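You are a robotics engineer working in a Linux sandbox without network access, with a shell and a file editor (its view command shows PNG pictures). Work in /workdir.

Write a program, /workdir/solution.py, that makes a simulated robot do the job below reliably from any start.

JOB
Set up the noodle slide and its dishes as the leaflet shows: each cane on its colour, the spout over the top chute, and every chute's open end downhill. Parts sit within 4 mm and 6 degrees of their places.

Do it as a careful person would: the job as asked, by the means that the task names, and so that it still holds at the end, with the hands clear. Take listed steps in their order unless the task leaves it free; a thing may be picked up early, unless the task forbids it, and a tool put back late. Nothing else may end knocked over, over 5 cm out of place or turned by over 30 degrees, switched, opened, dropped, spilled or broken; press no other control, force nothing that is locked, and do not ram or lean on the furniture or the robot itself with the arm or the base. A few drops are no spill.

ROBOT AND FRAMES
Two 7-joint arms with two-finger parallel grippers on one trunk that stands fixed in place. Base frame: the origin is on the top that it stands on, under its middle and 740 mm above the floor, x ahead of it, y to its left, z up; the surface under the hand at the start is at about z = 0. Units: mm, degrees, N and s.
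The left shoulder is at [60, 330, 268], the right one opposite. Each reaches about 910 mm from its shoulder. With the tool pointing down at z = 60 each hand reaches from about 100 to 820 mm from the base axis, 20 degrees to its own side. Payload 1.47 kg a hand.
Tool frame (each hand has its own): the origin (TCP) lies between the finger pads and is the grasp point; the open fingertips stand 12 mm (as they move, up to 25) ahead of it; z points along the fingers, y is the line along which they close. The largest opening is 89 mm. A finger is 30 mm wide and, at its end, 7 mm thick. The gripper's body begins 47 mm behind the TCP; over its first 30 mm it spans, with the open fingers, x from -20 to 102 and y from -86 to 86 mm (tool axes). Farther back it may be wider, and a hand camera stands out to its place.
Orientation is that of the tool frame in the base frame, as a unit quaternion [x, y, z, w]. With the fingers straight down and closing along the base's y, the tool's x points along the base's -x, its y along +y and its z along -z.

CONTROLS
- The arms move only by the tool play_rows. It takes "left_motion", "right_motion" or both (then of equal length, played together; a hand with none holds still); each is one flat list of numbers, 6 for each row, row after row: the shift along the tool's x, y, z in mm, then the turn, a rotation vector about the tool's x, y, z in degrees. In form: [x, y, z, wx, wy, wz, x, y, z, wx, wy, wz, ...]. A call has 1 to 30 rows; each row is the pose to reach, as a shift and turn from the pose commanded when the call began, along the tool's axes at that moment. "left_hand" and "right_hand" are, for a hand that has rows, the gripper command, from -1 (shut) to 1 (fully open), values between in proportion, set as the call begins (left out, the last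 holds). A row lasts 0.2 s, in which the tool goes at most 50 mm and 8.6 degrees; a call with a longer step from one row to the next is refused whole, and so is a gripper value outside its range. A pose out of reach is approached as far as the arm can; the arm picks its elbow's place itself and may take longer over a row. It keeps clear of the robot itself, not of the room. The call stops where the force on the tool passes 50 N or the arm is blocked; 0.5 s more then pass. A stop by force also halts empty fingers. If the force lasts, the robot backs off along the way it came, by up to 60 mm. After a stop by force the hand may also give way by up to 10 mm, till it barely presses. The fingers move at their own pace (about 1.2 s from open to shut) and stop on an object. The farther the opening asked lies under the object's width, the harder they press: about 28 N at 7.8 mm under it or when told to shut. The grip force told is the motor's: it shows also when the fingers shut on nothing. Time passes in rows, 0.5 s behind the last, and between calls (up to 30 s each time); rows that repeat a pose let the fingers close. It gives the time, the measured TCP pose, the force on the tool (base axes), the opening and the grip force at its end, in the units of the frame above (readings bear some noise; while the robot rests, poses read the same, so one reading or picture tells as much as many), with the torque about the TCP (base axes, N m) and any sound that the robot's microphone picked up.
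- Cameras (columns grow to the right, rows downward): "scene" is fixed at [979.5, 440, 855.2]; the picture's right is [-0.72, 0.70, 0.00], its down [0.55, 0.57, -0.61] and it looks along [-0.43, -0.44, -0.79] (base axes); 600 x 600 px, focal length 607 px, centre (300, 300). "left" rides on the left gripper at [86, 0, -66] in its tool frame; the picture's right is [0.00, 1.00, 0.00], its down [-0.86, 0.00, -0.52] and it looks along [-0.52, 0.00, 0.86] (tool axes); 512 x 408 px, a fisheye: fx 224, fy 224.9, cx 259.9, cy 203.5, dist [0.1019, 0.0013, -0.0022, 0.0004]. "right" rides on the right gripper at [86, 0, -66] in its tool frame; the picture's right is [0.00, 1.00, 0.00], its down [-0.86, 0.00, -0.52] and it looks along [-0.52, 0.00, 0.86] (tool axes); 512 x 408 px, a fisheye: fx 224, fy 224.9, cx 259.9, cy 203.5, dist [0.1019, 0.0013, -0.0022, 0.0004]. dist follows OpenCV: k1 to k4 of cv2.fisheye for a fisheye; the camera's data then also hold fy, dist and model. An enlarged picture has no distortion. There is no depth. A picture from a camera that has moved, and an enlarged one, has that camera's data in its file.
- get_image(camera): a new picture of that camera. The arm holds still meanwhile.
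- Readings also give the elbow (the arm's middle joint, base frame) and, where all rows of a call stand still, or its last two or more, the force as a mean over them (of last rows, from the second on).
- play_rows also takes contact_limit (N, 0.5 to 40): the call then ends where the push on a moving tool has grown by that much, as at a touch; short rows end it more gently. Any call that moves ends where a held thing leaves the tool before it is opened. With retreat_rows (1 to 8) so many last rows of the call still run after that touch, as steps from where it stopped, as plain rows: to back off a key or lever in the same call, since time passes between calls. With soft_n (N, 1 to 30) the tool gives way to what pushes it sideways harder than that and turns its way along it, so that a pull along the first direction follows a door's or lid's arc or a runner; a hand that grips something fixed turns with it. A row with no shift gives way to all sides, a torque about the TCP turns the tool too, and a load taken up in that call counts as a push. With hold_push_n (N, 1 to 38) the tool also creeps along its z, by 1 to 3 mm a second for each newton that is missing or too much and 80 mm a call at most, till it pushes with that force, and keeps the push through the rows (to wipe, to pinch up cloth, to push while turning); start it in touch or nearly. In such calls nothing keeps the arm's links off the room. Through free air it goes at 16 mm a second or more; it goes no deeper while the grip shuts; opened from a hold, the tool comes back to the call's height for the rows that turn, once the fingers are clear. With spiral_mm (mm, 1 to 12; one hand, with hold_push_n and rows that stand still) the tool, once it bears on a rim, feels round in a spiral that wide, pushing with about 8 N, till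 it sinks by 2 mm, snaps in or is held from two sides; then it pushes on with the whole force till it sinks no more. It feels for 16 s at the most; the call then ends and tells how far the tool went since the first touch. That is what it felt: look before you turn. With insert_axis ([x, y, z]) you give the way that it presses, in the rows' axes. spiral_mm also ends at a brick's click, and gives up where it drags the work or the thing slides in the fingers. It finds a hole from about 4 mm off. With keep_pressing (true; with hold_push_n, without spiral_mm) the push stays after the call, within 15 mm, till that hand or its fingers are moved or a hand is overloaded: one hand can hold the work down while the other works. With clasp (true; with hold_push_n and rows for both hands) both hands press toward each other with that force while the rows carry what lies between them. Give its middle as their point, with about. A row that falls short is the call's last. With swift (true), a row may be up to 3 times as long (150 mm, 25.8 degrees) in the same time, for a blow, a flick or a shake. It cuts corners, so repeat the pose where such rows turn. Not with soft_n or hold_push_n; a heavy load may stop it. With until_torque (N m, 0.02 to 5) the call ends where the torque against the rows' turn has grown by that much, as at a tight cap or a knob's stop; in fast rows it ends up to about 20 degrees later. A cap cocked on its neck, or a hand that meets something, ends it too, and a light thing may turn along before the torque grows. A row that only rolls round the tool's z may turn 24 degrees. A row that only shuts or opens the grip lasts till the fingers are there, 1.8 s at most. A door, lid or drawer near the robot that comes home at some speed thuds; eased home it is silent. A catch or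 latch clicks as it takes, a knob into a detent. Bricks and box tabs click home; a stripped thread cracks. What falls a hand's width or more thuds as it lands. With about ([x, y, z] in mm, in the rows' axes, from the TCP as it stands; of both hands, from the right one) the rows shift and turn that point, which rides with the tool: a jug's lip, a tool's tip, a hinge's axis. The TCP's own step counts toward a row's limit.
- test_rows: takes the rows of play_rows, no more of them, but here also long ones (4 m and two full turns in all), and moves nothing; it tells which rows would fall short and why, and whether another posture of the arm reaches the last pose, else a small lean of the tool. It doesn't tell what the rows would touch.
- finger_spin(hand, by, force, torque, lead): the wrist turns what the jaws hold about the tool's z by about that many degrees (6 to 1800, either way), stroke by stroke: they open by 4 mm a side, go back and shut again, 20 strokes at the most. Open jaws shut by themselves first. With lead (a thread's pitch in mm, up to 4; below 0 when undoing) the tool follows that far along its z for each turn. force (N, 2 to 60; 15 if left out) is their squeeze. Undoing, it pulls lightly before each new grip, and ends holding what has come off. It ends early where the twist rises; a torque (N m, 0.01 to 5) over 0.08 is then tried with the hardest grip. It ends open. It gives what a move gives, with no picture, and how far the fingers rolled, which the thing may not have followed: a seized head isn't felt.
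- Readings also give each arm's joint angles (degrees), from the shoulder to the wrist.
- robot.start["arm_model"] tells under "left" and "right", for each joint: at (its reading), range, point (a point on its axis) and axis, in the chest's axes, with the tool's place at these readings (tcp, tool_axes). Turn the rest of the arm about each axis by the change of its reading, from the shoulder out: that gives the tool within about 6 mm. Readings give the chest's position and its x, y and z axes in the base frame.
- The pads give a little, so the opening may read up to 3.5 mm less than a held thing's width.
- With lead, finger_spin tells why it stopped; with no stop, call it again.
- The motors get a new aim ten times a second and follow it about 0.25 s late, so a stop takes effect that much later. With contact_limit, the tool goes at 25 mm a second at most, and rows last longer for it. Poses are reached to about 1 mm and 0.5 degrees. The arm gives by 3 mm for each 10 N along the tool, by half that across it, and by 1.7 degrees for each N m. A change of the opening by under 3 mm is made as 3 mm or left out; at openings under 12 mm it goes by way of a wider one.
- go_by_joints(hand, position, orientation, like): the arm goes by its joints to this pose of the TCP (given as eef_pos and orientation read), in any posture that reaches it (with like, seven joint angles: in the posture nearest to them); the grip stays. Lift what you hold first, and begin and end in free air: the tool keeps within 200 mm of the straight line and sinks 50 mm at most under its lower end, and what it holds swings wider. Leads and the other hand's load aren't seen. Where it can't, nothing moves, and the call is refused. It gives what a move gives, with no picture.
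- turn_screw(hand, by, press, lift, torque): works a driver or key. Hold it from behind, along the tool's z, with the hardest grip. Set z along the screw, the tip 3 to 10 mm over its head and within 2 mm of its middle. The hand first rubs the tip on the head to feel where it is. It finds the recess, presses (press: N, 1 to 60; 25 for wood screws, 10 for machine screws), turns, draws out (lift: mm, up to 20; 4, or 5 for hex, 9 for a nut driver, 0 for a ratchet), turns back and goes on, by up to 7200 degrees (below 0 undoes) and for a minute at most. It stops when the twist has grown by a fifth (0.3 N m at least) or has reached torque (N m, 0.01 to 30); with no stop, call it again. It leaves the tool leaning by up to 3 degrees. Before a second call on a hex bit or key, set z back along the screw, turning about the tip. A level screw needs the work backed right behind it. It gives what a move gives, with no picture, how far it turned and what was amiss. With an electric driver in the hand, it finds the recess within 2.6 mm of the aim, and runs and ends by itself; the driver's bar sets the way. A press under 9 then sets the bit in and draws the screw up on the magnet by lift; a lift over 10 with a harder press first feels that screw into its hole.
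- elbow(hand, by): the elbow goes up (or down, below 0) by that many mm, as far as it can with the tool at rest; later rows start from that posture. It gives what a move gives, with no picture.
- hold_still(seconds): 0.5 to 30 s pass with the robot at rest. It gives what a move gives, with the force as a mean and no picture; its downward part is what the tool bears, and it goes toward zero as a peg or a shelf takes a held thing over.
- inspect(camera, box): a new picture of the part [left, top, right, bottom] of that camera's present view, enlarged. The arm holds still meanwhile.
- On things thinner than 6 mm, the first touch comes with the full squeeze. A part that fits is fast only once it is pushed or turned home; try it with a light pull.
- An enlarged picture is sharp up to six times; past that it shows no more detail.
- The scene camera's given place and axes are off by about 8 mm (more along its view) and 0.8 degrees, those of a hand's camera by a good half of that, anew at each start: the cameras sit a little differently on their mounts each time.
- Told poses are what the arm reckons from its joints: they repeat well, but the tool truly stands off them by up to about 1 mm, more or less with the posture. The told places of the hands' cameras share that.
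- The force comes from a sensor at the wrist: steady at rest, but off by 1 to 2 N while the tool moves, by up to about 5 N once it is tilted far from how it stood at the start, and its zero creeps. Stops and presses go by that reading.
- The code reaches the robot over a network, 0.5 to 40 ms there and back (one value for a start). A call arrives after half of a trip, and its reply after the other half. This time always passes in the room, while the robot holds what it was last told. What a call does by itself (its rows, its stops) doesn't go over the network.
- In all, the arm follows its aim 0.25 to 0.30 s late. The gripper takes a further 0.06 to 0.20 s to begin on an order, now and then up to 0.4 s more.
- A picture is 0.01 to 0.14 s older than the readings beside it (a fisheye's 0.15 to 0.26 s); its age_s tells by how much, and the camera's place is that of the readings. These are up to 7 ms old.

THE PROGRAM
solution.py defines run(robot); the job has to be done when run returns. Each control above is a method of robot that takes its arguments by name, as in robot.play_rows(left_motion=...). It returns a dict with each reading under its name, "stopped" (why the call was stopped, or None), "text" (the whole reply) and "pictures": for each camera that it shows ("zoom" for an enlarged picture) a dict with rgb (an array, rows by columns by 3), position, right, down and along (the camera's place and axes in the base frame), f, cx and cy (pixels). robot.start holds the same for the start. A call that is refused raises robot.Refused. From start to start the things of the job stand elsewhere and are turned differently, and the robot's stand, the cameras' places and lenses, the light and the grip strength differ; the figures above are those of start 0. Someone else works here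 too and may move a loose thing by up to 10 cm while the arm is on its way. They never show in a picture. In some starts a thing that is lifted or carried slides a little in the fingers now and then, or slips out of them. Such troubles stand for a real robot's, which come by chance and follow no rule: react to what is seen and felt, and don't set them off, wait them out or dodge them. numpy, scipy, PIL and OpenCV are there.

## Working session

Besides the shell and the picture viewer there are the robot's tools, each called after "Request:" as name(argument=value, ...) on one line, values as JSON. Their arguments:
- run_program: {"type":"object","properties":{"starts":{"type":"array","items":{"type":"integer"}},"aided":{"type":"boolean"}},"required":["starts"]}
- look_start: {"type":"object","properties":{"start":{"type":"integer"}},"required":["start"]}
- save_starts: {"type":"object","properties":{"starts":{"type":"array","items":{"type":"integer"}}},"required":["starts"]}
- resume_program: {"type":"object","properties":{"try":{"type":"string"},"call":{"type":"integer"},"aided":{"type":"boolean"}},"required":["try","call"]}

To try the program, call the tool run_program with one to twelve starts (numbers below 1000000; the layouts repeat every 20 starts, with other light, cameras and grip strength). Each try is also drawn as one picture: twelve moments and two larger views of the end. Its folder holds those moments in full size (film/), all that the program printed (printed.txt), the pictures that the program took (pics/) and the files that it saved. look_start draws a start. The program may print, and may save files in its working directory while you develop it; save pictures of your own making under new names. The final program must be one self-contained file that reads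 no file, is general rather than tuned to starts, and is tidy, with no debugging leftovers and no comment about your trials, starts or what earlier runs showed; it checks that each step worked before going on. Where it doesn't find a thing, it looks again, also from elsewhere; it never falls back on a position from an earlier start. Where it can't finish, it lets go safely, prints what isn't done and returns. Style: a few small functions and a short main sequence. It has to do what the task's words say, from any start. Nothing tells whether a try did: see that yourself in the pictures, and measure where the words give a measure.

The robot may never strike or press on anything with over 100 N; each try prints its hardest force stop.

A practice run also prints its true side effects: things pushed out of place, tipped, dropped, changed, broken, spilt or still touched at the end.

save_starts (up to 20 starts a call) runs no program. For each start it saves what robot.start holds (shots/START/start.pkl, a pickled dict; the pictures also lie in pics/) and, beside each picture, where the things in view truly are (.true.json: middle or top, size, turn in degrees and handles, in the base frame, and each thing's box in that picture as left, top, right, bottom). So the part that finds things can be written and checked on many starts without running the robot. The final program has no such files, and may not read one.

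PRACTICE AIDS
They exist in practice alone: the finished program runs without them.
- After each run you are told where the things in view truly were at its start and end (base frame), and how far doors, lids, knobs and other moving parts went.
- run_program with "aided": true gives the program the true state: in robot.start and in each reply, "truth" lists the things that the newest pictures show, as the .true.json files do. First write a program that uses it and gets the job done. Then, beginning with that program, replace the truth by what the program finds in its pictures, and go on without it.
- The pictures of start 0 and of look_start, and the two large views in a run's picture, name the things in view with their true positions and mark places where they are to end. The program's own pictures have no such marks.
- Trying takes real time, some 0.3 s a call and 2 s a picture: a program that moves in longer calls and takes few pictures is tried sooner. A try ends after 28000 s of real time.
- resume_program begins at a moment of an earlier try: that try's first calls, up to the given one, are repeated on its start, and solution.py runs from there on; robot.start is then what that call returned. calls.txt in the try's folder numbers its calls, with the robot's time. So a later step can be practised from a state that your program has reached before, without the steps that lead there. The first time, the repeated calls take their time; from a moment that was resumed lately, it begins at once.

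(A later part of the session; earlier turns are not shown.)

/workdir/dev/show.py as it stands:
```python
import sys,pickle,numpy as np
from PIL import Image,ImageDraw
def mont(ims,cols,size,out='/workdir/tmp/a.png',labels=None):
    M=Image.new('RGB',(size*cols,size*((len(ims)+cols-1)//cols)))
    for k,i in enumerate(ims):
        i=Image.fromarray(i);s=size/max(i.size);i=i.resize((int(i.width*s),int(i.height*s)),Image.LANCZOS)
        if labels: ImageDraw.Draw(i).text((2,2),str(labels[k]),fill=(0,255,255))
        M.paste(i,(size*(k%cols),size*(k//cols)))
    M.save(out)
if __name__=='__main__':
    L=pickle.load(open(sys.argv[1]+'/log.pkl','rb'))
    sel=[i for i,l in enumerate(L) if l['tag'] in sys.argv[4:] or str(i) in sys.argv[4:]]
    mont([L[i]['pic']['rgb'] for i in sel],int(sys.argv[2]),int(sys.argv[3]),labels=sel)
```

```bash
cd /workdir && cat src/e_plan.py src/f_table.py
```

```text
# ---------------------------------------------------------------- planning

AMPLE = 22
BACK_OFF = along_z(-48)
HOVER = 12
Grasp = namedtuple("Grasp", "pose width opening cost")
Plan = namedtuple("Plan", "arm thing at grasp source target")


def cloud_of(things):
    return np.vstack([np.empty((0, 3))] + [thing.points[::2] for thing in things])


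def clearance(shapes, tools, cloud):
    """The least room, up to AMPLE, between the cloud and the shapes that the tool carries through these poses."""
    local = np.vstack([apply(inv(tool), cloud) for tool in tools])
    return min(shape.distance(local[(abs(local - shape.middle) < shape.half_size + AMPLE).all(1)]).min(initial=AMPLE)
               for shape in shapes)


def route(arm, start, end, shapes, cloud, lowest=0):
    """The corners of the lowest clear way up, across and down, or None."""
    best, most = None, 8
    for height in np.arange(max(lowest, min(start[2, 3], end[2, 3])), 480, 20):
        rise, fall = arm.raised(start, height), arm.raised(end, height)
        way = np.array([rise, *arm.way(rise, fall, 20)])
        room = clearance(shapes, way, cloud) if arm.strain(way[2:]).sum() < np.inf else 0
        if room > most:
            best, most = [rise, fall, end], room
        if room == AMPLE:
            break
    return best


@lru_cache(None)
def grasps(kind):
    """Ways to take a part, as poses of the tool in the part's frame; the cost is low for a firm hold."""
    found = []
    for (width, offset, low, high), tilt in itertools.product(HOLDS[kind], (0, 10, 20, 30, 40, 50, 60, 75, 90)):
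        bites = [(2, 10), (5, 6), (10, 6), (10, 10), (14, 14), (20, 6), (20, 18)] + [((high - low) / 2, 6)] * (tilt > 45)
        for (down, bite), lean in itertools.product(bites, {tilt, -tilt}):
            tip = pose((0, offset, high - down)) @ pitch(180 + lean) @ along_z(bite)
            x, _, z = apply(inv(tip), grid(0, offset, np.arange(low, high))).T
            contact = ((abs(x) < 15) & (z < 0)).sum()
            if contact > 8 and z.min() > -55:
                for play, cost in ((11, 0), (5, 0.5)) if width < 70 else ((4.4, 0),):
                    cost += 60 / min(contact, 12 + (high - low) / 3) + tilt * offset / 250
                    found.append(Grasp(tip @ along_z(-finger_reach(width)), width, round(width + 2 * play), cost))
    return [grasp for grasp in found if fits_jaws(kind, grasp, np.eye(4))]


def fits_jaws(kind, grasp, turn):
    """Whether the fingers are clear of the rest of the part."""
    points = apply(inv(turn @ grasp.pose), SHAPES[kind].surface[:, :3])
    beside = points[abs(points[:, 1]) > grasp.width / 2 + 2.5]
    return clearance([hand_shape(grasp.width), hand_shape(grasp.opening)], [np.eye(4)], beside) > 3


def effort(arm, tools):
    """What speaks against these poses of the tool, whatever stands about."""
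    tilt = angle_between(tools[..., :3, 2], -UP)
    x, y, z = np.moveaxis(tools[..., :3, :] @ (0, 0, -247, 1) - arm.shoulder, -1, 0)
    across = np.degrees(np.arctan2(-arm.side * y, x))
    return arm.strain(tools) + (np.clip([tilt / 30, (across - 35) / 15, (-z - 70) / 40], 0, None) ** 2).sum(0)


def crowding(tool, grasp, cloud):
    """A cost for the lack of room that a hand has at this pose and on its way there."""
    shapes = hand_shape(grasp.opening), CAMERA_SHAPE
    lowest = min(Thing("hand", tool, shape).bottom for shape in (*shapes, hand_shape(grasp.width)))
    room = min(lowest, clearance(shapes, [tool], cloud))
    if room > 2.5:
        ways = [tool @ BACK_OFF, along_z(60) @ tool @ BACK_OFF, along_z(30) @ tool, along_z(80) @ tool]
        room = min(room, clearance(shapes, ways, cloud))
    return (30 / min(room, 12) - 2.5 + max(20 - lowest, 0) / 8) if room > 2.5 else np.inf


def roomiest(options, efforts, grasp, clouds, budget):
    """The cheapest of the options (each a pose of the tool for each cloud) within the budget, and its cost."""
    best = None
    for index in np.argsort(efforts):
        cost = efforts[index]
        for tool, cloud in zip(options[index], clouds):
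            cost += crowding(tool, grasp, cloud) if cost < budget - 0.2 else np.inf
        if cost < budget:
            best, budget = options[index], cost
    return best, budget if best is not None else np.inf


def handlings(arm, thing, goal, any_turn, shunned):
    """For each grasp, the poses that it gives the tool at the part and at its goal, with their efforts."""
    turns = np.array([spin(angle) for angle in range(0, 360, 180 if thing.kind == "chute" else 15)])
    ends = either_way_up(thing.shape.middle[2]) if "cane" in thing.kind else [np.eye(4)]
    for at, grasp in itertools.product(thing.pose @ ends, grasps(thing.kind)):
        tools = np.array([at, goal]) @ turns[:, None] @ grasp.pose
        efforts = effort(arm, tools)
        for index in np.flatnonzero(efforts[:, 0] < 20):
            efforts[index, 0] += sum(3 for tool in shunned if norm((tool - tools[index, 0])[:3, :3]) < 0.6)
            if thing.kind == "spout" and not fits_jaws(thing.kind, grasp, turns[index]):
                efforts[index, 0] = np.inf
        least = efforts.min(0, initial=np.inf).sum() if any_turn else efforts.sum(1).min(initial=np.inf)
        yield grasp.cost + least, arm, thing, at, grasp, tools, efforts


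def choose_plan(arms, choices, things, goal, depth, any_turn, shunned):
    """The easiest way to bring one of the choices to goal, or None. Shunned poses of the tool have failed before."""
    best, budget = None, 30
    clouds = {thing: cloud_of(other for other in things if other is not thing) for thing in choices}
    near = {thing: [cloud[norm(cloud[:, :2] - at[:2, 3], axis=1) < 140 + cloud[:, 2]] for at in (thing.pose, goal)]
            for thing, cloud in clouds.items()}
    ranked = [entry for arm in arms for thing in choices for entry in handlings(arm, thing, goal, any_turn, shunned)]
    for least, arm, thing, at, grasp, tools, efforts in sorted(ranked, key=lambda entry: entry[0]):
        if least > budget - 0.2:
            break
        cost, chosen = least, []
        for ends in (slice(0, 1), slice(1, 2)) if any_turn else (slice(0, 2),):
            sums = efforts[:, ends].sum(1)
            option, extra = roomiest(tools[:, ends], sums - sums.min(), grasp, near[thing][ends], budget - cost)
            cost, chosen = cost + extra, chosen + [option]
        if cost < budget:
            source, target = np.vstack(chosen)
            shapes = hand_shape(grasp.width), CAMERA_SHAPE, thing.shape.moved(inv(source) @ at)
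            if route(arm, source, along_z(depth + HOVER) @ target, shapes, clouds[thing]):
                best, budget = Plan(arm, thing, at, grasp, source, target), cost
    return best


# ---------------------------------------------------------------- what is on the table

SURE, LIKELY, DOUBTFUL = 0.6, 0.5, 0.33
MIDDLE = np.array([550.0, -40.0, 0.0])
SIDES = [np.array([470.0, -350.0, 0.0]), np.array([470.0, 270.0, 0.0])]


def attitudes(kind, tumbled):
    """Turns in which a part may rest; tumbled takes in those after a fall."""
    tilts = (0, 37, 90, 143, 180) if tumbled else (0, 37, 90) if kind == "spout" else (0,)
    return [spin(yaw) @ pitch(tilt) @ spin(90) for tilt in tilts
            for yaw in spaced(0, 360, 650 / SHAPES[kind].radius if tilt % 180 or kind in KEYED else 360)]


def sight(kind, yaws, views, centre, half_width):
    """The best match for a big, level thing near centre, or None; the views may be far off in depth."""
    spots = centre * (1, 1, 0) + grid(*[spaced(-half_width, half_width, 5)] * 2, 2)
    things = distinct(guesses(kind, [spin(yaw) for yaw in yaws], views, spots), 5)
    for thing in things:
        home_in(thing, views, [], (4, 4, 12, 0.6, 0.6, 2))
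        fit([thing], views, {thing: (9, 9, 20, 1, 1, 2)}, [])
    rated = {thing: match(thing, views, [])[0] for thing in things}
    return max((thing for thing in things if rated[thing] > 0.42), key=rated.get, default=None)


class Table:
    """The things that are known: built holds the base and what is set up on it, loose the rest."""

    def __init__(self, rig):
        self.rig, self.built, self.loose = rig, [], []

    @property
    def things(self):
        return self.built + self.loose

    @property
    def missing(self):
        return Counter(step.kind for step in STEPS) - Counter(thing.kind for thing in self.things)

    def goal(self, step):
        return self.built[0].pose @ step.seat

    def go(self, arm, end):
        """Takes the hand to end: an empty one high over everything, a loaded one low."""
        shapes = [hand_shape(round(arm.opening)), CAMERA_SHAPE]
        shapes += [arm.load.shape.moved(arm.load.pose)] if arm.load else []
        corners = route(arm, arm.pose, end, shapes, cloud_of(self.things), 0 if arm.load else HEADROOM)
        if not corners:
            raise Setback(f"the {arm.name} hand has no clear way")
        arm.travel(corners)

    def park(self, but=None):
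        for arm in self.rig.arms.values():
            if arm is not but and gap(arm.pose, arm.park) > 20:
                self.go(arm, arm.park)
                arm.unwind()

    def circle(self, centre, radius, angles, lean=0.35, arm=None):
        """Views of a place by a hand's camera, from these sides."""
        arm = arm or min(self.rig.arms.values(), key=lambda a: norm(a.shoulder - centre))
        self.park(but=arm)
        views = []
        for angle, roll in zip(angles, itertools.cycle((50, 150, 240, 150))):
            self.go(arm, arm.viewpoint(centre, lean * spin(angle * arm.side)[:2, 0], roll))
            arm.grip(OPEN)
            views += self.rig.look(ball(centre, radius), arm.name)
        return views

    def find_base(self):
        """A rough pose of the base, and the view that showed it."""
        for by_hand, centre in itertools.product((False, True), (MIDDLE, *SIDES)):
            views = self.circle(centre, 260, [180]) if by_hand else self.rig.look(ball(centre, 260), "scene")
            base = sight("base", range(0, 360, 4), views, centre, 150)
            if base:
                return base
        raise Setback("the base is not to be seen")

    def calibrate(self):
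        """Finds the base, and from it how each camera truly sits and how it renders colours."""
        base = self.find_base()
        yaw, centre = as_row(base.pose)[5], base.middle * (1, 1, 0)
        views = self.rig.look(ball(centre, 200), "scene")
        views += [view for arm in self.rig.arms.values() for view in self.circle(centre, 175, (180, 90, 0), arm=arm)]
        marks = grid((-100, 0, 100), (-80, 0, 80), BOARD_TOP)
        sighted = {view: sight("base", [yaw], [view], centre, 60) for view in views}
        pixels = {view: view.project(apply(thing.pose, marks)) for view, thing in sighted.items() if thing}
        if len({view.camera for view in pixels}) < 3:
            raise Setback("a camera does not show the base")
        play = {camera.mount: (6, 6, 15, 0.7, 0.7, 0.7) for camera in self.rig.cameras.values()}

        def misfit(values):
            base.pose = pose(centre + (*values[:2], 0)) @ spin(yaw + values[2])
            for mount, row in zip(play, values[3:].reshape(3, 6) * list(play.values())):
                mount.pose = pose(row[:3], row[3:])
            return np.r_[np.ravel([v.project(apply(base.pose, marks)) - seen for v, seen in pixels.items()]), values[3:]]

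        misfit(least_squares(misfit, np.zeros(21)).x)
        play.update({view.offset: (0.5, 0.5, 0.5, 0.1, 0.1, 0.1) for view in views[1:]})
        fit([base], pixels, {base: (5, 5, 0, 0, 0, 2), **play}, [], (2, 2, 1.5, 1, 1))
        rings = apply(base.pose, np.vstack([(x, y, BOARD_TOP + 6) + (RING_BORE[kind] + 2) * radials(20, 4)
                                            for kind in RINGS for x, y in RINGS[kind]]))
        for view in pixels:
            view.camera.cream = np.median(tints(view.sample(view.project(rings)[None])[0]), 0)
        self.built = [base]

    def survey(self):
        self.built, self.loose = [], []
        self.park()
        self.calibrate()
        self.park()
        behind = self.built[0].middle * (0.4, 1, 1)
        views = self.rig.look(ball(behind + 100 * UP, 400), "scene")
        views += [view for arm in self.rig.arms.values()
                  for view in self.circle(behind + (50, 150 * arm.side, 0), 260, [50], 0.6, arm)]
        leaflet = sight("leaflet", np.arange(-30, 31, 1.5), views, behind, 220)
        if not leaflet:
            raise Setback("the leaflet is not to be seen")
        self.loose = [leaflet]
        self.complete()

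    def study(self, thing):
        """Looks closely at a thing from several sides, and tells whether it is there."""
        angles, lean = ((0, 90, 180, 270), 0.8) if thing.lean > 15 else ((130, 0), 0.45)
        views = self.circle(thing.middle, thing.shape.radius + 20, angles, lean)
        views += self.rig.look(ball(thing.middle, thing.shape.radius + 20), "scene")
        return pin_down(thing, views, self.things) > LIKELY

    def search(self, centre, radius, angles, tumbled):
        """Looks for the missing parts round centre."""
        self.park()
        views = self.rig.look(ball(centre + 30 * UP, radius + 30), "scene") + self.circle(centre, radius, angles)
        spots = centre * (1, 1, 0) + grid(*[spaced(-radius - 30, radius + 30, 5)] * 2, 3)
        spots[self.built[0].shape.distance(apply(inv(self.built[0].pose), spots)) < 0, 2] += BOARD_TOP
        for kinds in ([kind for kind in self.missing if kind not in KEYED], self.missing):
            found = [thing for kind in kinds if self.missing[kind] for thing in distinct(
                guesses(kind, attitudes(kind, tumbled), views, spots, self.things), self.missing[kind] + 3, self.things)]
            for thing in sorted(found, key=lambda thing: -pin_down(thing, views, self.things)):
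                if self.missing[thing.kind] and not thing.clashes(self.things) and self.confirm(thing, views):
                    self.loose.append(thing)

    def confirm(self, thing, views):
        score, shown = match(thing, views, self.things)
        return (score > SURE and shown > 2.5 and thing.lean < 15) or (score > 0.45 and self.study(thing))

    def complete(self, hints=()):
        """Searches till no part is missing: near the hints, then all over the table, then from other sides."""
        rounds = [(hint, 160, (180, 80, -30), True) for hint in hints]
        rounds += [(side, 260, (180, 80, -30), bool(len(hints))) for side in SIDES]
        rounds += [(place, 220, (120, 20, -100), True) for place in grid((330, 600), (-400, -40, 320), 0)]
        for arguments in rounds:
            if self.missing:
                self.search(*arguments)

    def watch(self):
        """Checks that the loose parts are still where they were, and finds those that are not."""
        self.park()
        views = [view for side in SIDES if any(norm(thing.middle - side) < 320 for thing in self.loose[1:])
                 for view in self.rig.look(ball(side + 30 * UP, 290), "scene")]
        gone = []
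        for thing in self.loose[1:]:
            score, shown = match(thing, views, self.things)
            if shown > 0.4 and score < DOUBTFUL and not self.study(thing):
                gone.append(thing)
        self.forget(gone)

    def recheck(self, thing):
        self.forget([] if self.study(thing) else [thing])

    def forget(self, things):
        self.loose = [thing for thing in self.loose if thing not in things]
        if things:
            self.complete([thing.middle for thing in things])

    def align(self, thing, views):
        """Fits a part and the views together, so that it is known against what is built."""
        play = {view.offset: (1.5, 1.5, 1, 0.15, 0.15, 0.15) for view in views}
        others = self.things + [thing] * (thing not in self.things)
        anchors = [built for built in self.built if built is not thing and built.kind != "basket"]
        fit(anchors, views, play, others, (3, 2, 1.5))
        score = pin_down(thing, views, others, 3)
        fit(anchors + [thing], views, {thing: (2, 2, 2, 1.5, 1.5, 3), **play}, others, (1.5, 1, 0.8, 0.6))
        return max(score, match(thing, views, others)[0])
```

```bash
cd /workdir && cat src/g_steps.py; cat dev/debug.py; cat lg build py
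```

```text
# ---------------------------------------------------------------- the steps

def nearest_turn(goal, at):
    """The goal, turned about its own axis to come as near to the pose at as it can."""
    change = inv(goal) @ at
    return goal @ spin(np.degrees(np.arctan2(change[1, 0] - change[0, 1], change[0, 0] + change[1, 1])))


def is_seated(thing, goal):
    goal = goal if thing.kind in KEYED else nearest_turn(goal, thing.pose)
    return norm(thing.middle - apply(goal, thing.shape.middle)) < 3 and norm(as_row(inv(goal) @ thing.pose)[3:]) < 4


def plan_step(table, step, shunned):
    """A plan for the step. A spout that can't be brought round at once is first stood on its cane."""
    if not any(thing.kind == step.kind for thing in table.loose):
        table.complete([MIDDLE])
    choices = [thing for thing in table.loose if thing.kind == step.kind]
    for any_turn in {"chute": [False], "spout": [False, True]}.get(step.kind, [True]):
        plan = choose_plan(table.rig.arms.values(), choices, table.things, table.goal(step), step.depth, any_turn, shunned)
        if plan:
            return plan
    raise Setback("no hand can take it" if choices else "it is not to be found")


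def around(thing, margin):
    return np.vstack([ball(point, margin) for point in thing.points[:40]])


def sighted(table, plan, *camera_names):
    """The pose in which the hand, close to the part, sees it; None if it is not about where the plan has it."""
    seen = Thing(plan.thing.kind, plan.at)
    views = table.rig.look(around(seen, 25), *camera_names)
    score = pin_down(seen, views, [thing for thing in table.things if thing is not plan.thing], 3)
    at = seen.pose if seen.kind in KEYED else nearest_turn(seen.pose, plan.at)
    source = at @ inv(plan.at) @ plan.source
    return at if score > DOUBTFUL and is_near(source, plan.source, 6, 12) else None


def pick(table, plan):
    arm, thing, grasp = plan.arm, plan.thing, plan.grasp
    arm.grip(grasp.opening)
    table.go(arm, plan.source @ BACK_OFF)
    at = sighted(table, plan, arm.name, "scene")
    if at is None:
        table.recheck(thing)
        raise Setback("it was not where it had been seen")
    source = at @ inv(plan.at) @ plan.source
    arm.slide(source @ BACK_OFF)
    between_fingers = arm.slide(source, 5, contact_limit=4) and sighted(table, plan, arm.name) is not None
    if between_fingers:
        arm.grip(0)
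    if not between_fingers or not max(grasp.width - 5, 1) < arm.opening < grasp.width + 3:
        let_go(arm, grasp)
        table.recheck(thing)
        raise Setback("the fingers did not get hold of it")
    table.loose.remove(thing)
    arm.load, arm.load_width = Thing(thing.kind, inv(source) @ at), arm.opening
    arm.slide(along_z(24) @ arm.pose, 6)


def held_pose(table, arm):
    """Where the part in the hand is seen to be, against what is built."""
    held = Thing(arm.load.kind, arm.pose @ arm.load.pose)
    if table.align(held, table.rig.look(around(held, 45), arm.name, "scene")) < DOUBTFUL:
        raise Setback("it can't be made out in the hand")
    arm.load.pose = inv(arm.pose) @ held.pose
    return held.pose


def hook_in(arm, target, goal):
    """Sets the basin's far edge against the inside of its ring and levels it there; held by its wall, it would tip."""
    away = unit((goal - target)[:3, 3] * (1, 1, 0))
    edge = goal[:3, 3] + RING_BORE["basin"] * away
    over, *inside = (pose(edge + out * away + height * UP, tilt * np.cross(UP, away)) @ pose(-edge) @ target
                     for out, height, tilt in ((-4, 10, 6), (-4, 6, 6), (-3, 3, 6), (-1, 2.5, 6), (1, 2, 6),
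                                               (1.3, 2, 4.5), (1.3, 2, 3), (1.3, 2, 1.5), (1, 2, 0), (0, 2, 0)))
    arm.slide(over)
    arm.follow(inside, contact_limit=12)


def insert(table, plan, step):
    """Carries the part over its seat, lines it up by sight and lowers it by feel."""
    arm, hover = plan.arm, along_z(step.depth + HOVER)
    goal = table.goal(step)
    turned = nearest_turn(goal, plan.target @ arm.load.pose)
    any_turn = step.kind not in KEYED or norm(turned - goal) > 0.05
    table.go(arm, hover @ plan.target)
    for _ in range(5):
        held = held_pose(table, arm)
        target = (nearest_turn(goal, held) if any_turn else goal) @ inv(arm.load.pose)
        if not is_near(hover @ target, arm.pose, 4, 3.5):
            arm.slide(hover @ target)
            continue
        if step.kind == "basin":
            hook_in(arm, target, goal)
        else:
            arm.slide(along_z(step.depth + 3) @ target)
        arm.slide(along_z(-1.5) @ target, 2, contact_limit=5)
        if arm.pose[2, 3] - target[2, 3] > 2.5:
            arm.follow([arm.pose] * 3, hold_push_n=8, spiral_mm=4, insert_axis=(-arm.pose[2, :3]).tolist())
        if arm.pose[2, 3] - target[2, 3] < 2.5:
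            return
        arm.slide(hover @ target, 5)
    raise Setback("it does not go into its seat")


def let_go(arm, grasp):
    """Opens the fingers and draws them back; gives the part that they held."""
    thing = arm.load and Thing(arm.load.kind, arm.pose @ arm.load.pose)
    arm.load = None
    arm.grip(grasp.opening)
    arm.slide(arm.pose @ BACK_OFF, 12)
    return thing


def put_back(table, plan):
    arm = plan.arm
    source = nearest_turn(plan.thing.pose, plan.source @ arm.load.pose) @ inv(arm.load.pose)
    table.go(arm, along_z(24) @ source)
    arm.slide(along_z(-2) @ source, 2, contact_limit=5)
    table.loose.append(let_go(arm, plan.grasp))


def try_step(table, step, shunned):
    table.watch()
    plan = plan_step(table, step, shunned)
    shunned.append(plan.source)
    try:
        pick(table, plan)
        insert(table, plan, step)
    except Setback:
        if plan.arm.load:
            put_back(table, plan)
        table.complete([plan.arm.pose[:3, 3] * (1, 1, 0)])
        raise
    thing = let_go(plan.arm, plan.grasp)
    table.loose.append(thing)
    score = table.align(thing, table.rig.look(around(thing, 35), plan.arm.name, "scene"))
    if score < DOUBTFUL or not is_seated(thing, table.goal(step)):
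        table.recheck(thing)
        if thing not in table.loose or not is_seated(thing, table.goal(step)):
            raise Setback("it does not sit right")
    table.loose.remove(thing)
    table.built.append(thing)


def persist(what, action, *arguments):
    """Tries an action a few times, and tells whether it worked."""
    for _ in range(6):
        try:
            action(*arguments)
            return True
        except Setback as setback:
            print(f"{what}: {setback}")
    return False


def run(robot):
    table = Table(Rig(robot))
    if persist("survey", table.survey):
        for step in STEPS:
            if not persist(step.kind, try_step, table, step, []):
                break
    persist("parking", table.park)
    undone = [step.kind for step in STEPS[max(len(table.built) - 1, 0):]]
    print("Not done: " + ", ".join(undone) if undone else "The noodle slide is set up.")


# ---- debug wrapper
import pickle as _pk, time as _tm, traceback as _tb
np.set_printoptions(precision=1,suppress=True,linewidth=250)
_LOG=open('log.txt','w');_D={'views':[],'snaps':[]};_G={}
def _log(*a): _LOG.write(' '.join('%.2f'%x if isinstance(x,float) else str(x) for x in a)+'\n');_LOG.flush()
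def _row(M): return np.r_[M[:3,3],np.degrees(M[:2,2]),np.degrees(np.arctan2(M[1,0],M[0,0]))]
def _true(t):
    c=[x for x in _G.get('truth',[]) if x['name'].replace(' banded','').endswith(t.kind)]
    if not c: return ''
    x=min(c,key=lambda x:norm(x['centre']-t.middle));return f"true-est {np.r_[x['centre'][:2]-t.middle[:2],x['foot_top_z'][0]-t.bottom]} tilt {x['tilt']} yaw {x['yaw']}"
def _fmt(x):
    if isinstance(x,Thing): return f'<{x.kind} {_row(x.pose)} {_true(x)}>'
    if isinstance(x,View): return f'v{x.n}'
    if isinstance(x,Arm): return x.name
    if isinstance(x,Plan): return f'PLAN {x.arm.name} {_fmt(x.thing)} open {x.grasp.opening} gcost {x.grasp.cost:.1f} g {x.grasp.pose[:3,3]} src {_row(x.source)} roll {x.arm.roll(x.source):.0f} dst {_row(x.target)} roll {x.arm.roll(x.target):.0f}'
    if isinstance(x,Step): return x.kind
    if isinstance(x,np.ndarray): return str(_row(x) if x.shape==(4,4) else x)
    if isinstance(x,list): return ','.join(map(_fmt,x)) if x and isinstance(x[0],View) else ''
    if isinstance(x,Table): return ''
    return '%.2f'%x if isinstance(x,float) else str(x)
def _snap(name,a):
    T=_G.get('table');vs=[x for x in a if isinstance(x,list) and x and isinstance(x[0],View)]
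    _D['snaps'].append(dict(name=name,views=[(v.n,v.pose.copy()) for v in (vs[0] if vs else [])],args=[(x.kind,x.pose.copy()) for x in a if isinstance(x,Thing)],built=[(t.kind,t.pose.copy()) for t in T.built],loose=[(t.kind,t.pose.copy()) for t in T.loose],cams={k:(c.mount.pose.copy(),c.cream,c.seat) for k,c in T.rig.cameras.items()},call=_G.get('n')))
    return len(_D['snaps'])-1
def _wrap(owner,name,enter=False,quiet=lambda:False):
    f=owner[name] if isinstance(owner,dict) else getattr(owner,name)
    def g(*a,**k):
        if isinstance(a[0],Table): _G['table']=a[0]
        if quiet(): return f(*a,**k)
        t0=_tm.process_time();n=_snap(name,a);_G.setdefault('stack',[]).append(name)
        if enter: _log('>>',name,f's{n}','call',_G.get('n'),*map(_fmt,a))
        try: r=f(*a,**k)
        except Setback as e: _log('!!',name,e);raise
        finally: _G['stack'].pop()
        if not enter or r is not None: _log('  =',name,f's{n}-{_snap(name+" end",a)}',*map(_fmt,a),'->',_fmt(r),'cpu %.1f'%(_tm.process_time()-t0))
        return r
    owner.__setitem__(name,g) if isinstance(owner,dict) else setattr(owner,name,g)
for _n in('search','study','survey','watch'):_wrap(Table,_n,True)
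for _n in('align','calibrate'):_wrap(Table,_n)
for _n in('try_step','put_back'):_wrap(globals(),_n,True)
_wrap(globals(),'plan_step');_wrap(globals(),'pin_down',quiet=lambda:_G['stack'][-1:] in(['align'],['search']))
_is=is_seated
def is_seated(t,g):
    r=_is(t,g);_log('  = seated',t.kind,r,_row(inv(g)@t.pose));return r
_co=Table.complete
def _complete(self,*a):
    old=list(self.loose);_co(self,*a)
    for t in self.things:
        if t not in old and (len(old)<2 or t in self.loose):_log('  + ',_fmt(t))
    if self.missing:_log('  MISSING',self.missing)
Table.complete=_complete
_vi=View.__init__
def _vinit(self,picture,camera,parts):
    _vi(self,picture,camera,parts);self.n=len(_D['views'])
    _D['views'].append(dict(pic={**picture,'rgb':cv2.imencode('.png',picture['rgb'])[1]},cream=camera.cream,cam=_G['cam'],parts=[(p.kind,p.pose,p.shape.solids[-1].low[1]*2) for p in parts]))
View.__init__=_vinit
_rc=Rig.call
def _call(self,control,**k):
    r=_rc(self,control,**k);_G['n']=_G.get('n',0)+1
    if control=='inspect':
        _G['cam']=k['camera'];_G['truth']=r.get('truth',[])+[x for x in _G.get('truth',[]) if x['t']==self.state['t'] or len(_G['table'].loose)<2]
        for x in _G['truth']:x.setdefault('t',self.state['t'])
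        return r
    h=k.get('hand') or ('left' if 'left_motion' in k else 'right');a=self.arms[h]
    _log('    .',_G['n'],r['t'],h[0],control if control!='play_rows' else len(k[h+'_motion'])//6,*[x for x in k if 'motion' not in x and 'axis' not in x],_row(a.pose),'F',np.array(r[h+'_force']),'w',str(a.opening),'el',round(r[h+'_elbow'][2]),np.int32(r[h+'_joint angles']),r['stopped'] or '',*[f'{x}={r[x]}' for x in r if x not in self.robot.start and 'allow a turn' not in x and 'mean force' not in x])
    return r
Rig.call=_call
_af=Arm.follow
def _follow(self,poses,**o):
    r=_af(self,poses,**o)
    if poses and (not r or self.load) and not any('hand' in x for x in o):_log('        miss',r,(self.pose-poses[-1])[:3,3],as_row(self.pose@inv(poses[-1]))[3:])
    return r
Arm.follow=_follow
_run=run
def run(robot):
    t0=_tm.time()
    try:_run(robot)
    except Exception:_log(_tb.format_exc());print(_tb.format_exc()[-600:])
    finally:
        _log('END cpu',_tm.process_time(),'real',_tm.time()-t0)
        T=_G['table']
        if T.built:_D['final']=robot.inspect(camera='scene',box=T.rig.cameras['scene'].box(np.eye(4),ball(T.built[0].middle+90*UP,215)))['pictures']['zoom']['rgb']
        _pk.dump(_D,open('log.pkl','wb'))
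#!/bin/bash
sed -E 's/ +/ /g; s/\[ /[/g; s/ \]/]/g; s/(left|right) joints allow.*//; s/\. /  /g; s/\.\]/]/g; s/ +/ /g' /workdir/runs/$1/log.txt
#!/bin/bash
cd /workdir; cat src/*.py > solution.py; [ "$1" != final ] && cat dev/debug.py $@ >> solution.py; python3 -m py_compile solution.py; wc -l solution.py
#!/bin/bash
rm -f /workdir/tmp/a.png
PYTHONPATH=$PYTHONPATH:/workdir/dev OMP_NUM_THREADS=1 OPENBLAS_NUM_THREADS=1 exec python3 "$@"
```

```bash
cd /workdir; ls runs runs/011_start0; nproc; free -g; cat dev/snap.py dev/off.py dev/ed.py
```

```text
runs:
002_start1
003_start0
004_start1
005_start1
006_start1
007_start1
007_start10
007_start13
007_start9
008_start0
008_start1
009_start0
010_start0
011_start0
011_start1
011_start2
011_start3

runs/011_start0:
calls.txt
film
film.png
log.pkl
log.txt
pics
printed.txt
solution.py
2
               total        used        free      shared  buff/cache   available
Mem:               3           0           3           0           0           3
Swap:              0           0           0
from off import *
# snap.py run cols size snap[:views,..] ...
r=Run(sys.argv[1]);ims=[];lab=[]
for a in sys.argv[4:]:
    if '_' in a: r=Run(a);continue
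    if a=='f': ims.append(r.D['final']);lab.append(a);continue
    i,_,vs=a.partition(':');r.at(int(i),[int(x) for x in vs.split(',')] if vs else None)
    T=r.args+[t for t in r.things if all(t.kind!=x.kind or gap(t.pose,x.pose)>15 for x in r.args)]
    for v in r.views: ims.append(draw(v,T,int(sys.argv[3])/v.size[0]));lab.append(f's{i} v{v.n}')
mont(ims,int(sys.argv[2]),int(sys.argv[3]),labels=lab)
import pickle,json,time,glob,sys
for f in sorted(glob.glob('/workdir/src/*.py')): exec(compile(open(f).read(),f,'exec'))
from show import mont
np.set_printoptions(precision=2,suppress=True,linewidth=170)
def toolpose(st,h): return pose(st[h+'_eef_pos'],Rotation.from_quat(st[h+'_orientation']).as_rotvec(degrees=True))
def truth(s):
    seen={}
    for c in ['scene','left','right']:
        for t in json.load(open(f'/workdir/shots/{s%20}/pics/000_{c}.true.json'))['things']: seen[(t['name'],tuple(t['centre']))]=t
    out=[]
    for t in seen.values():
        k=t['name'].replace(' banded','');k=k if 'cane' in k else k.split()[-1]
        out.append(Thing(k,pose((*t['centre'][:2],t['foot_top_z'][0]),(0,0,t['yaw']))))
    return out
def loadviews(run):
    L=pickle.load(open(f'/workdir/runs/{run}/log.pkl','rb'));S=pickle.load(open('/workdir/shots/0/start.pkl','rb'));C={k:Camera(p,np.eye(4)) for k,p in S['pictures'].items()};M={k:C[k].mount for k in('left','right','scene')};Vs=[]
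    for l in L:
        v=View(l['pic'],C[l['cam']],[Thing('hand',toolpose(l['st'],h),hand_shape(round(l['st'][h+'_gripper_width']))) for h in('left','right')]+[Thing('camera',toolpose(l['st'],h),CAMERA_SHAPE) for h in('left','right') if h!=l['cam']])
        v.cam,v.tag,v.rgb=l['cam'],l['tag'],l['pic']['rgb'];Vs.append(v)
    return Vs,M
def draw(v,things,k=2,crop=None,size=None):
    im=cv2.resize(np.uint8(v.image),None,fx=k,fy=k,interpolation=cv2.INTER_CUBIC)
    for t in things:
        rows,_=seen_rows(t,v,t.shape.outline(apply(inv(t.pose),v.eye)),things)
        for u in (v.project(apply(t.pose,rows[:,:3]))+.5)*k-.5: cv2.circle(im,(int(u[0]*16),int(u[1]*16)),10,(255,0,255),-1,cv2.LINE_AA,4)
    if crop is not None:
        u=v.project(crop)*k;h=int(size*v.scale(crop)*k);im=cv2.getRectSubPix(im,(2*h,2*h),tuple(map(float,u)))
    return im
class Run:
    def __init__(s,name):
        s.D=pickle.load(open(f'/workdir/runs/{name}/log.pkl','rb'));s.S=pickle.load(open('/workdir/shots/0/start.pkl','rb'))
    def at(s,i,views=None):
        sn=s.D['snaps'][i];s.cams={}
        for k,(m,cr,seat) in sn['cams'].items():
            c=s.cams[k]=Camera(s.S['pictures'][k],np.eye(4));c.mount.pose=m;c.cream=cr;c.seat=seat
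        s.built,s.loose,s.args=[[Thing(*x) for x in sn[k]] for k in('built','loose','args')];s.things=s.built+s.loose
        s.views=[s.view(n,p) for n,p in sn['views']] if views is None else [s.view(n) for n in views]
        return s
    def view(s,n,p=None):
        d=s.D['views'][n];pic={**d['pic'],'rgb':cv2.imdecode(d['pic']['rgb'],1)}
        v=View(pic,s.cams[d['cam']],[Thing(k,q,hand_shape(round(o)) if k=='hand' else CAMERA_SHAPE) for k,q,o in d['parts']]);v.n=n;v.rgb=pic['rgb'];v.cam=d['cam']
        if p is not None:v.offset.pose=inv(v.pose)@p
        return v
    def table(s):
        class R: start=s.S
        T=Table(Rig(R));T.built,T.loose=list(s.built),list(s.loose);T.rig.cameras=s.cams;return T
def rep(f,*pairs):
    import glob
    p=glob.glob(f'/workdir/src/{f}_*.py')[0] if len(f)==1 else '/workdir/'+f;s=open(p).read()
    for a,b in zip(pairs[::2],pairs[1::2]):
        if isinstance(a,tuple):
            i=s.index(a[0]);j=s.index(a[1],i+1) if a[1] else len(s);s=s[:i]+b+s[j:]
        else:
            assert a in s,(f,a);s=s.replace(a,b)
    open(p,'w').write(s)
```

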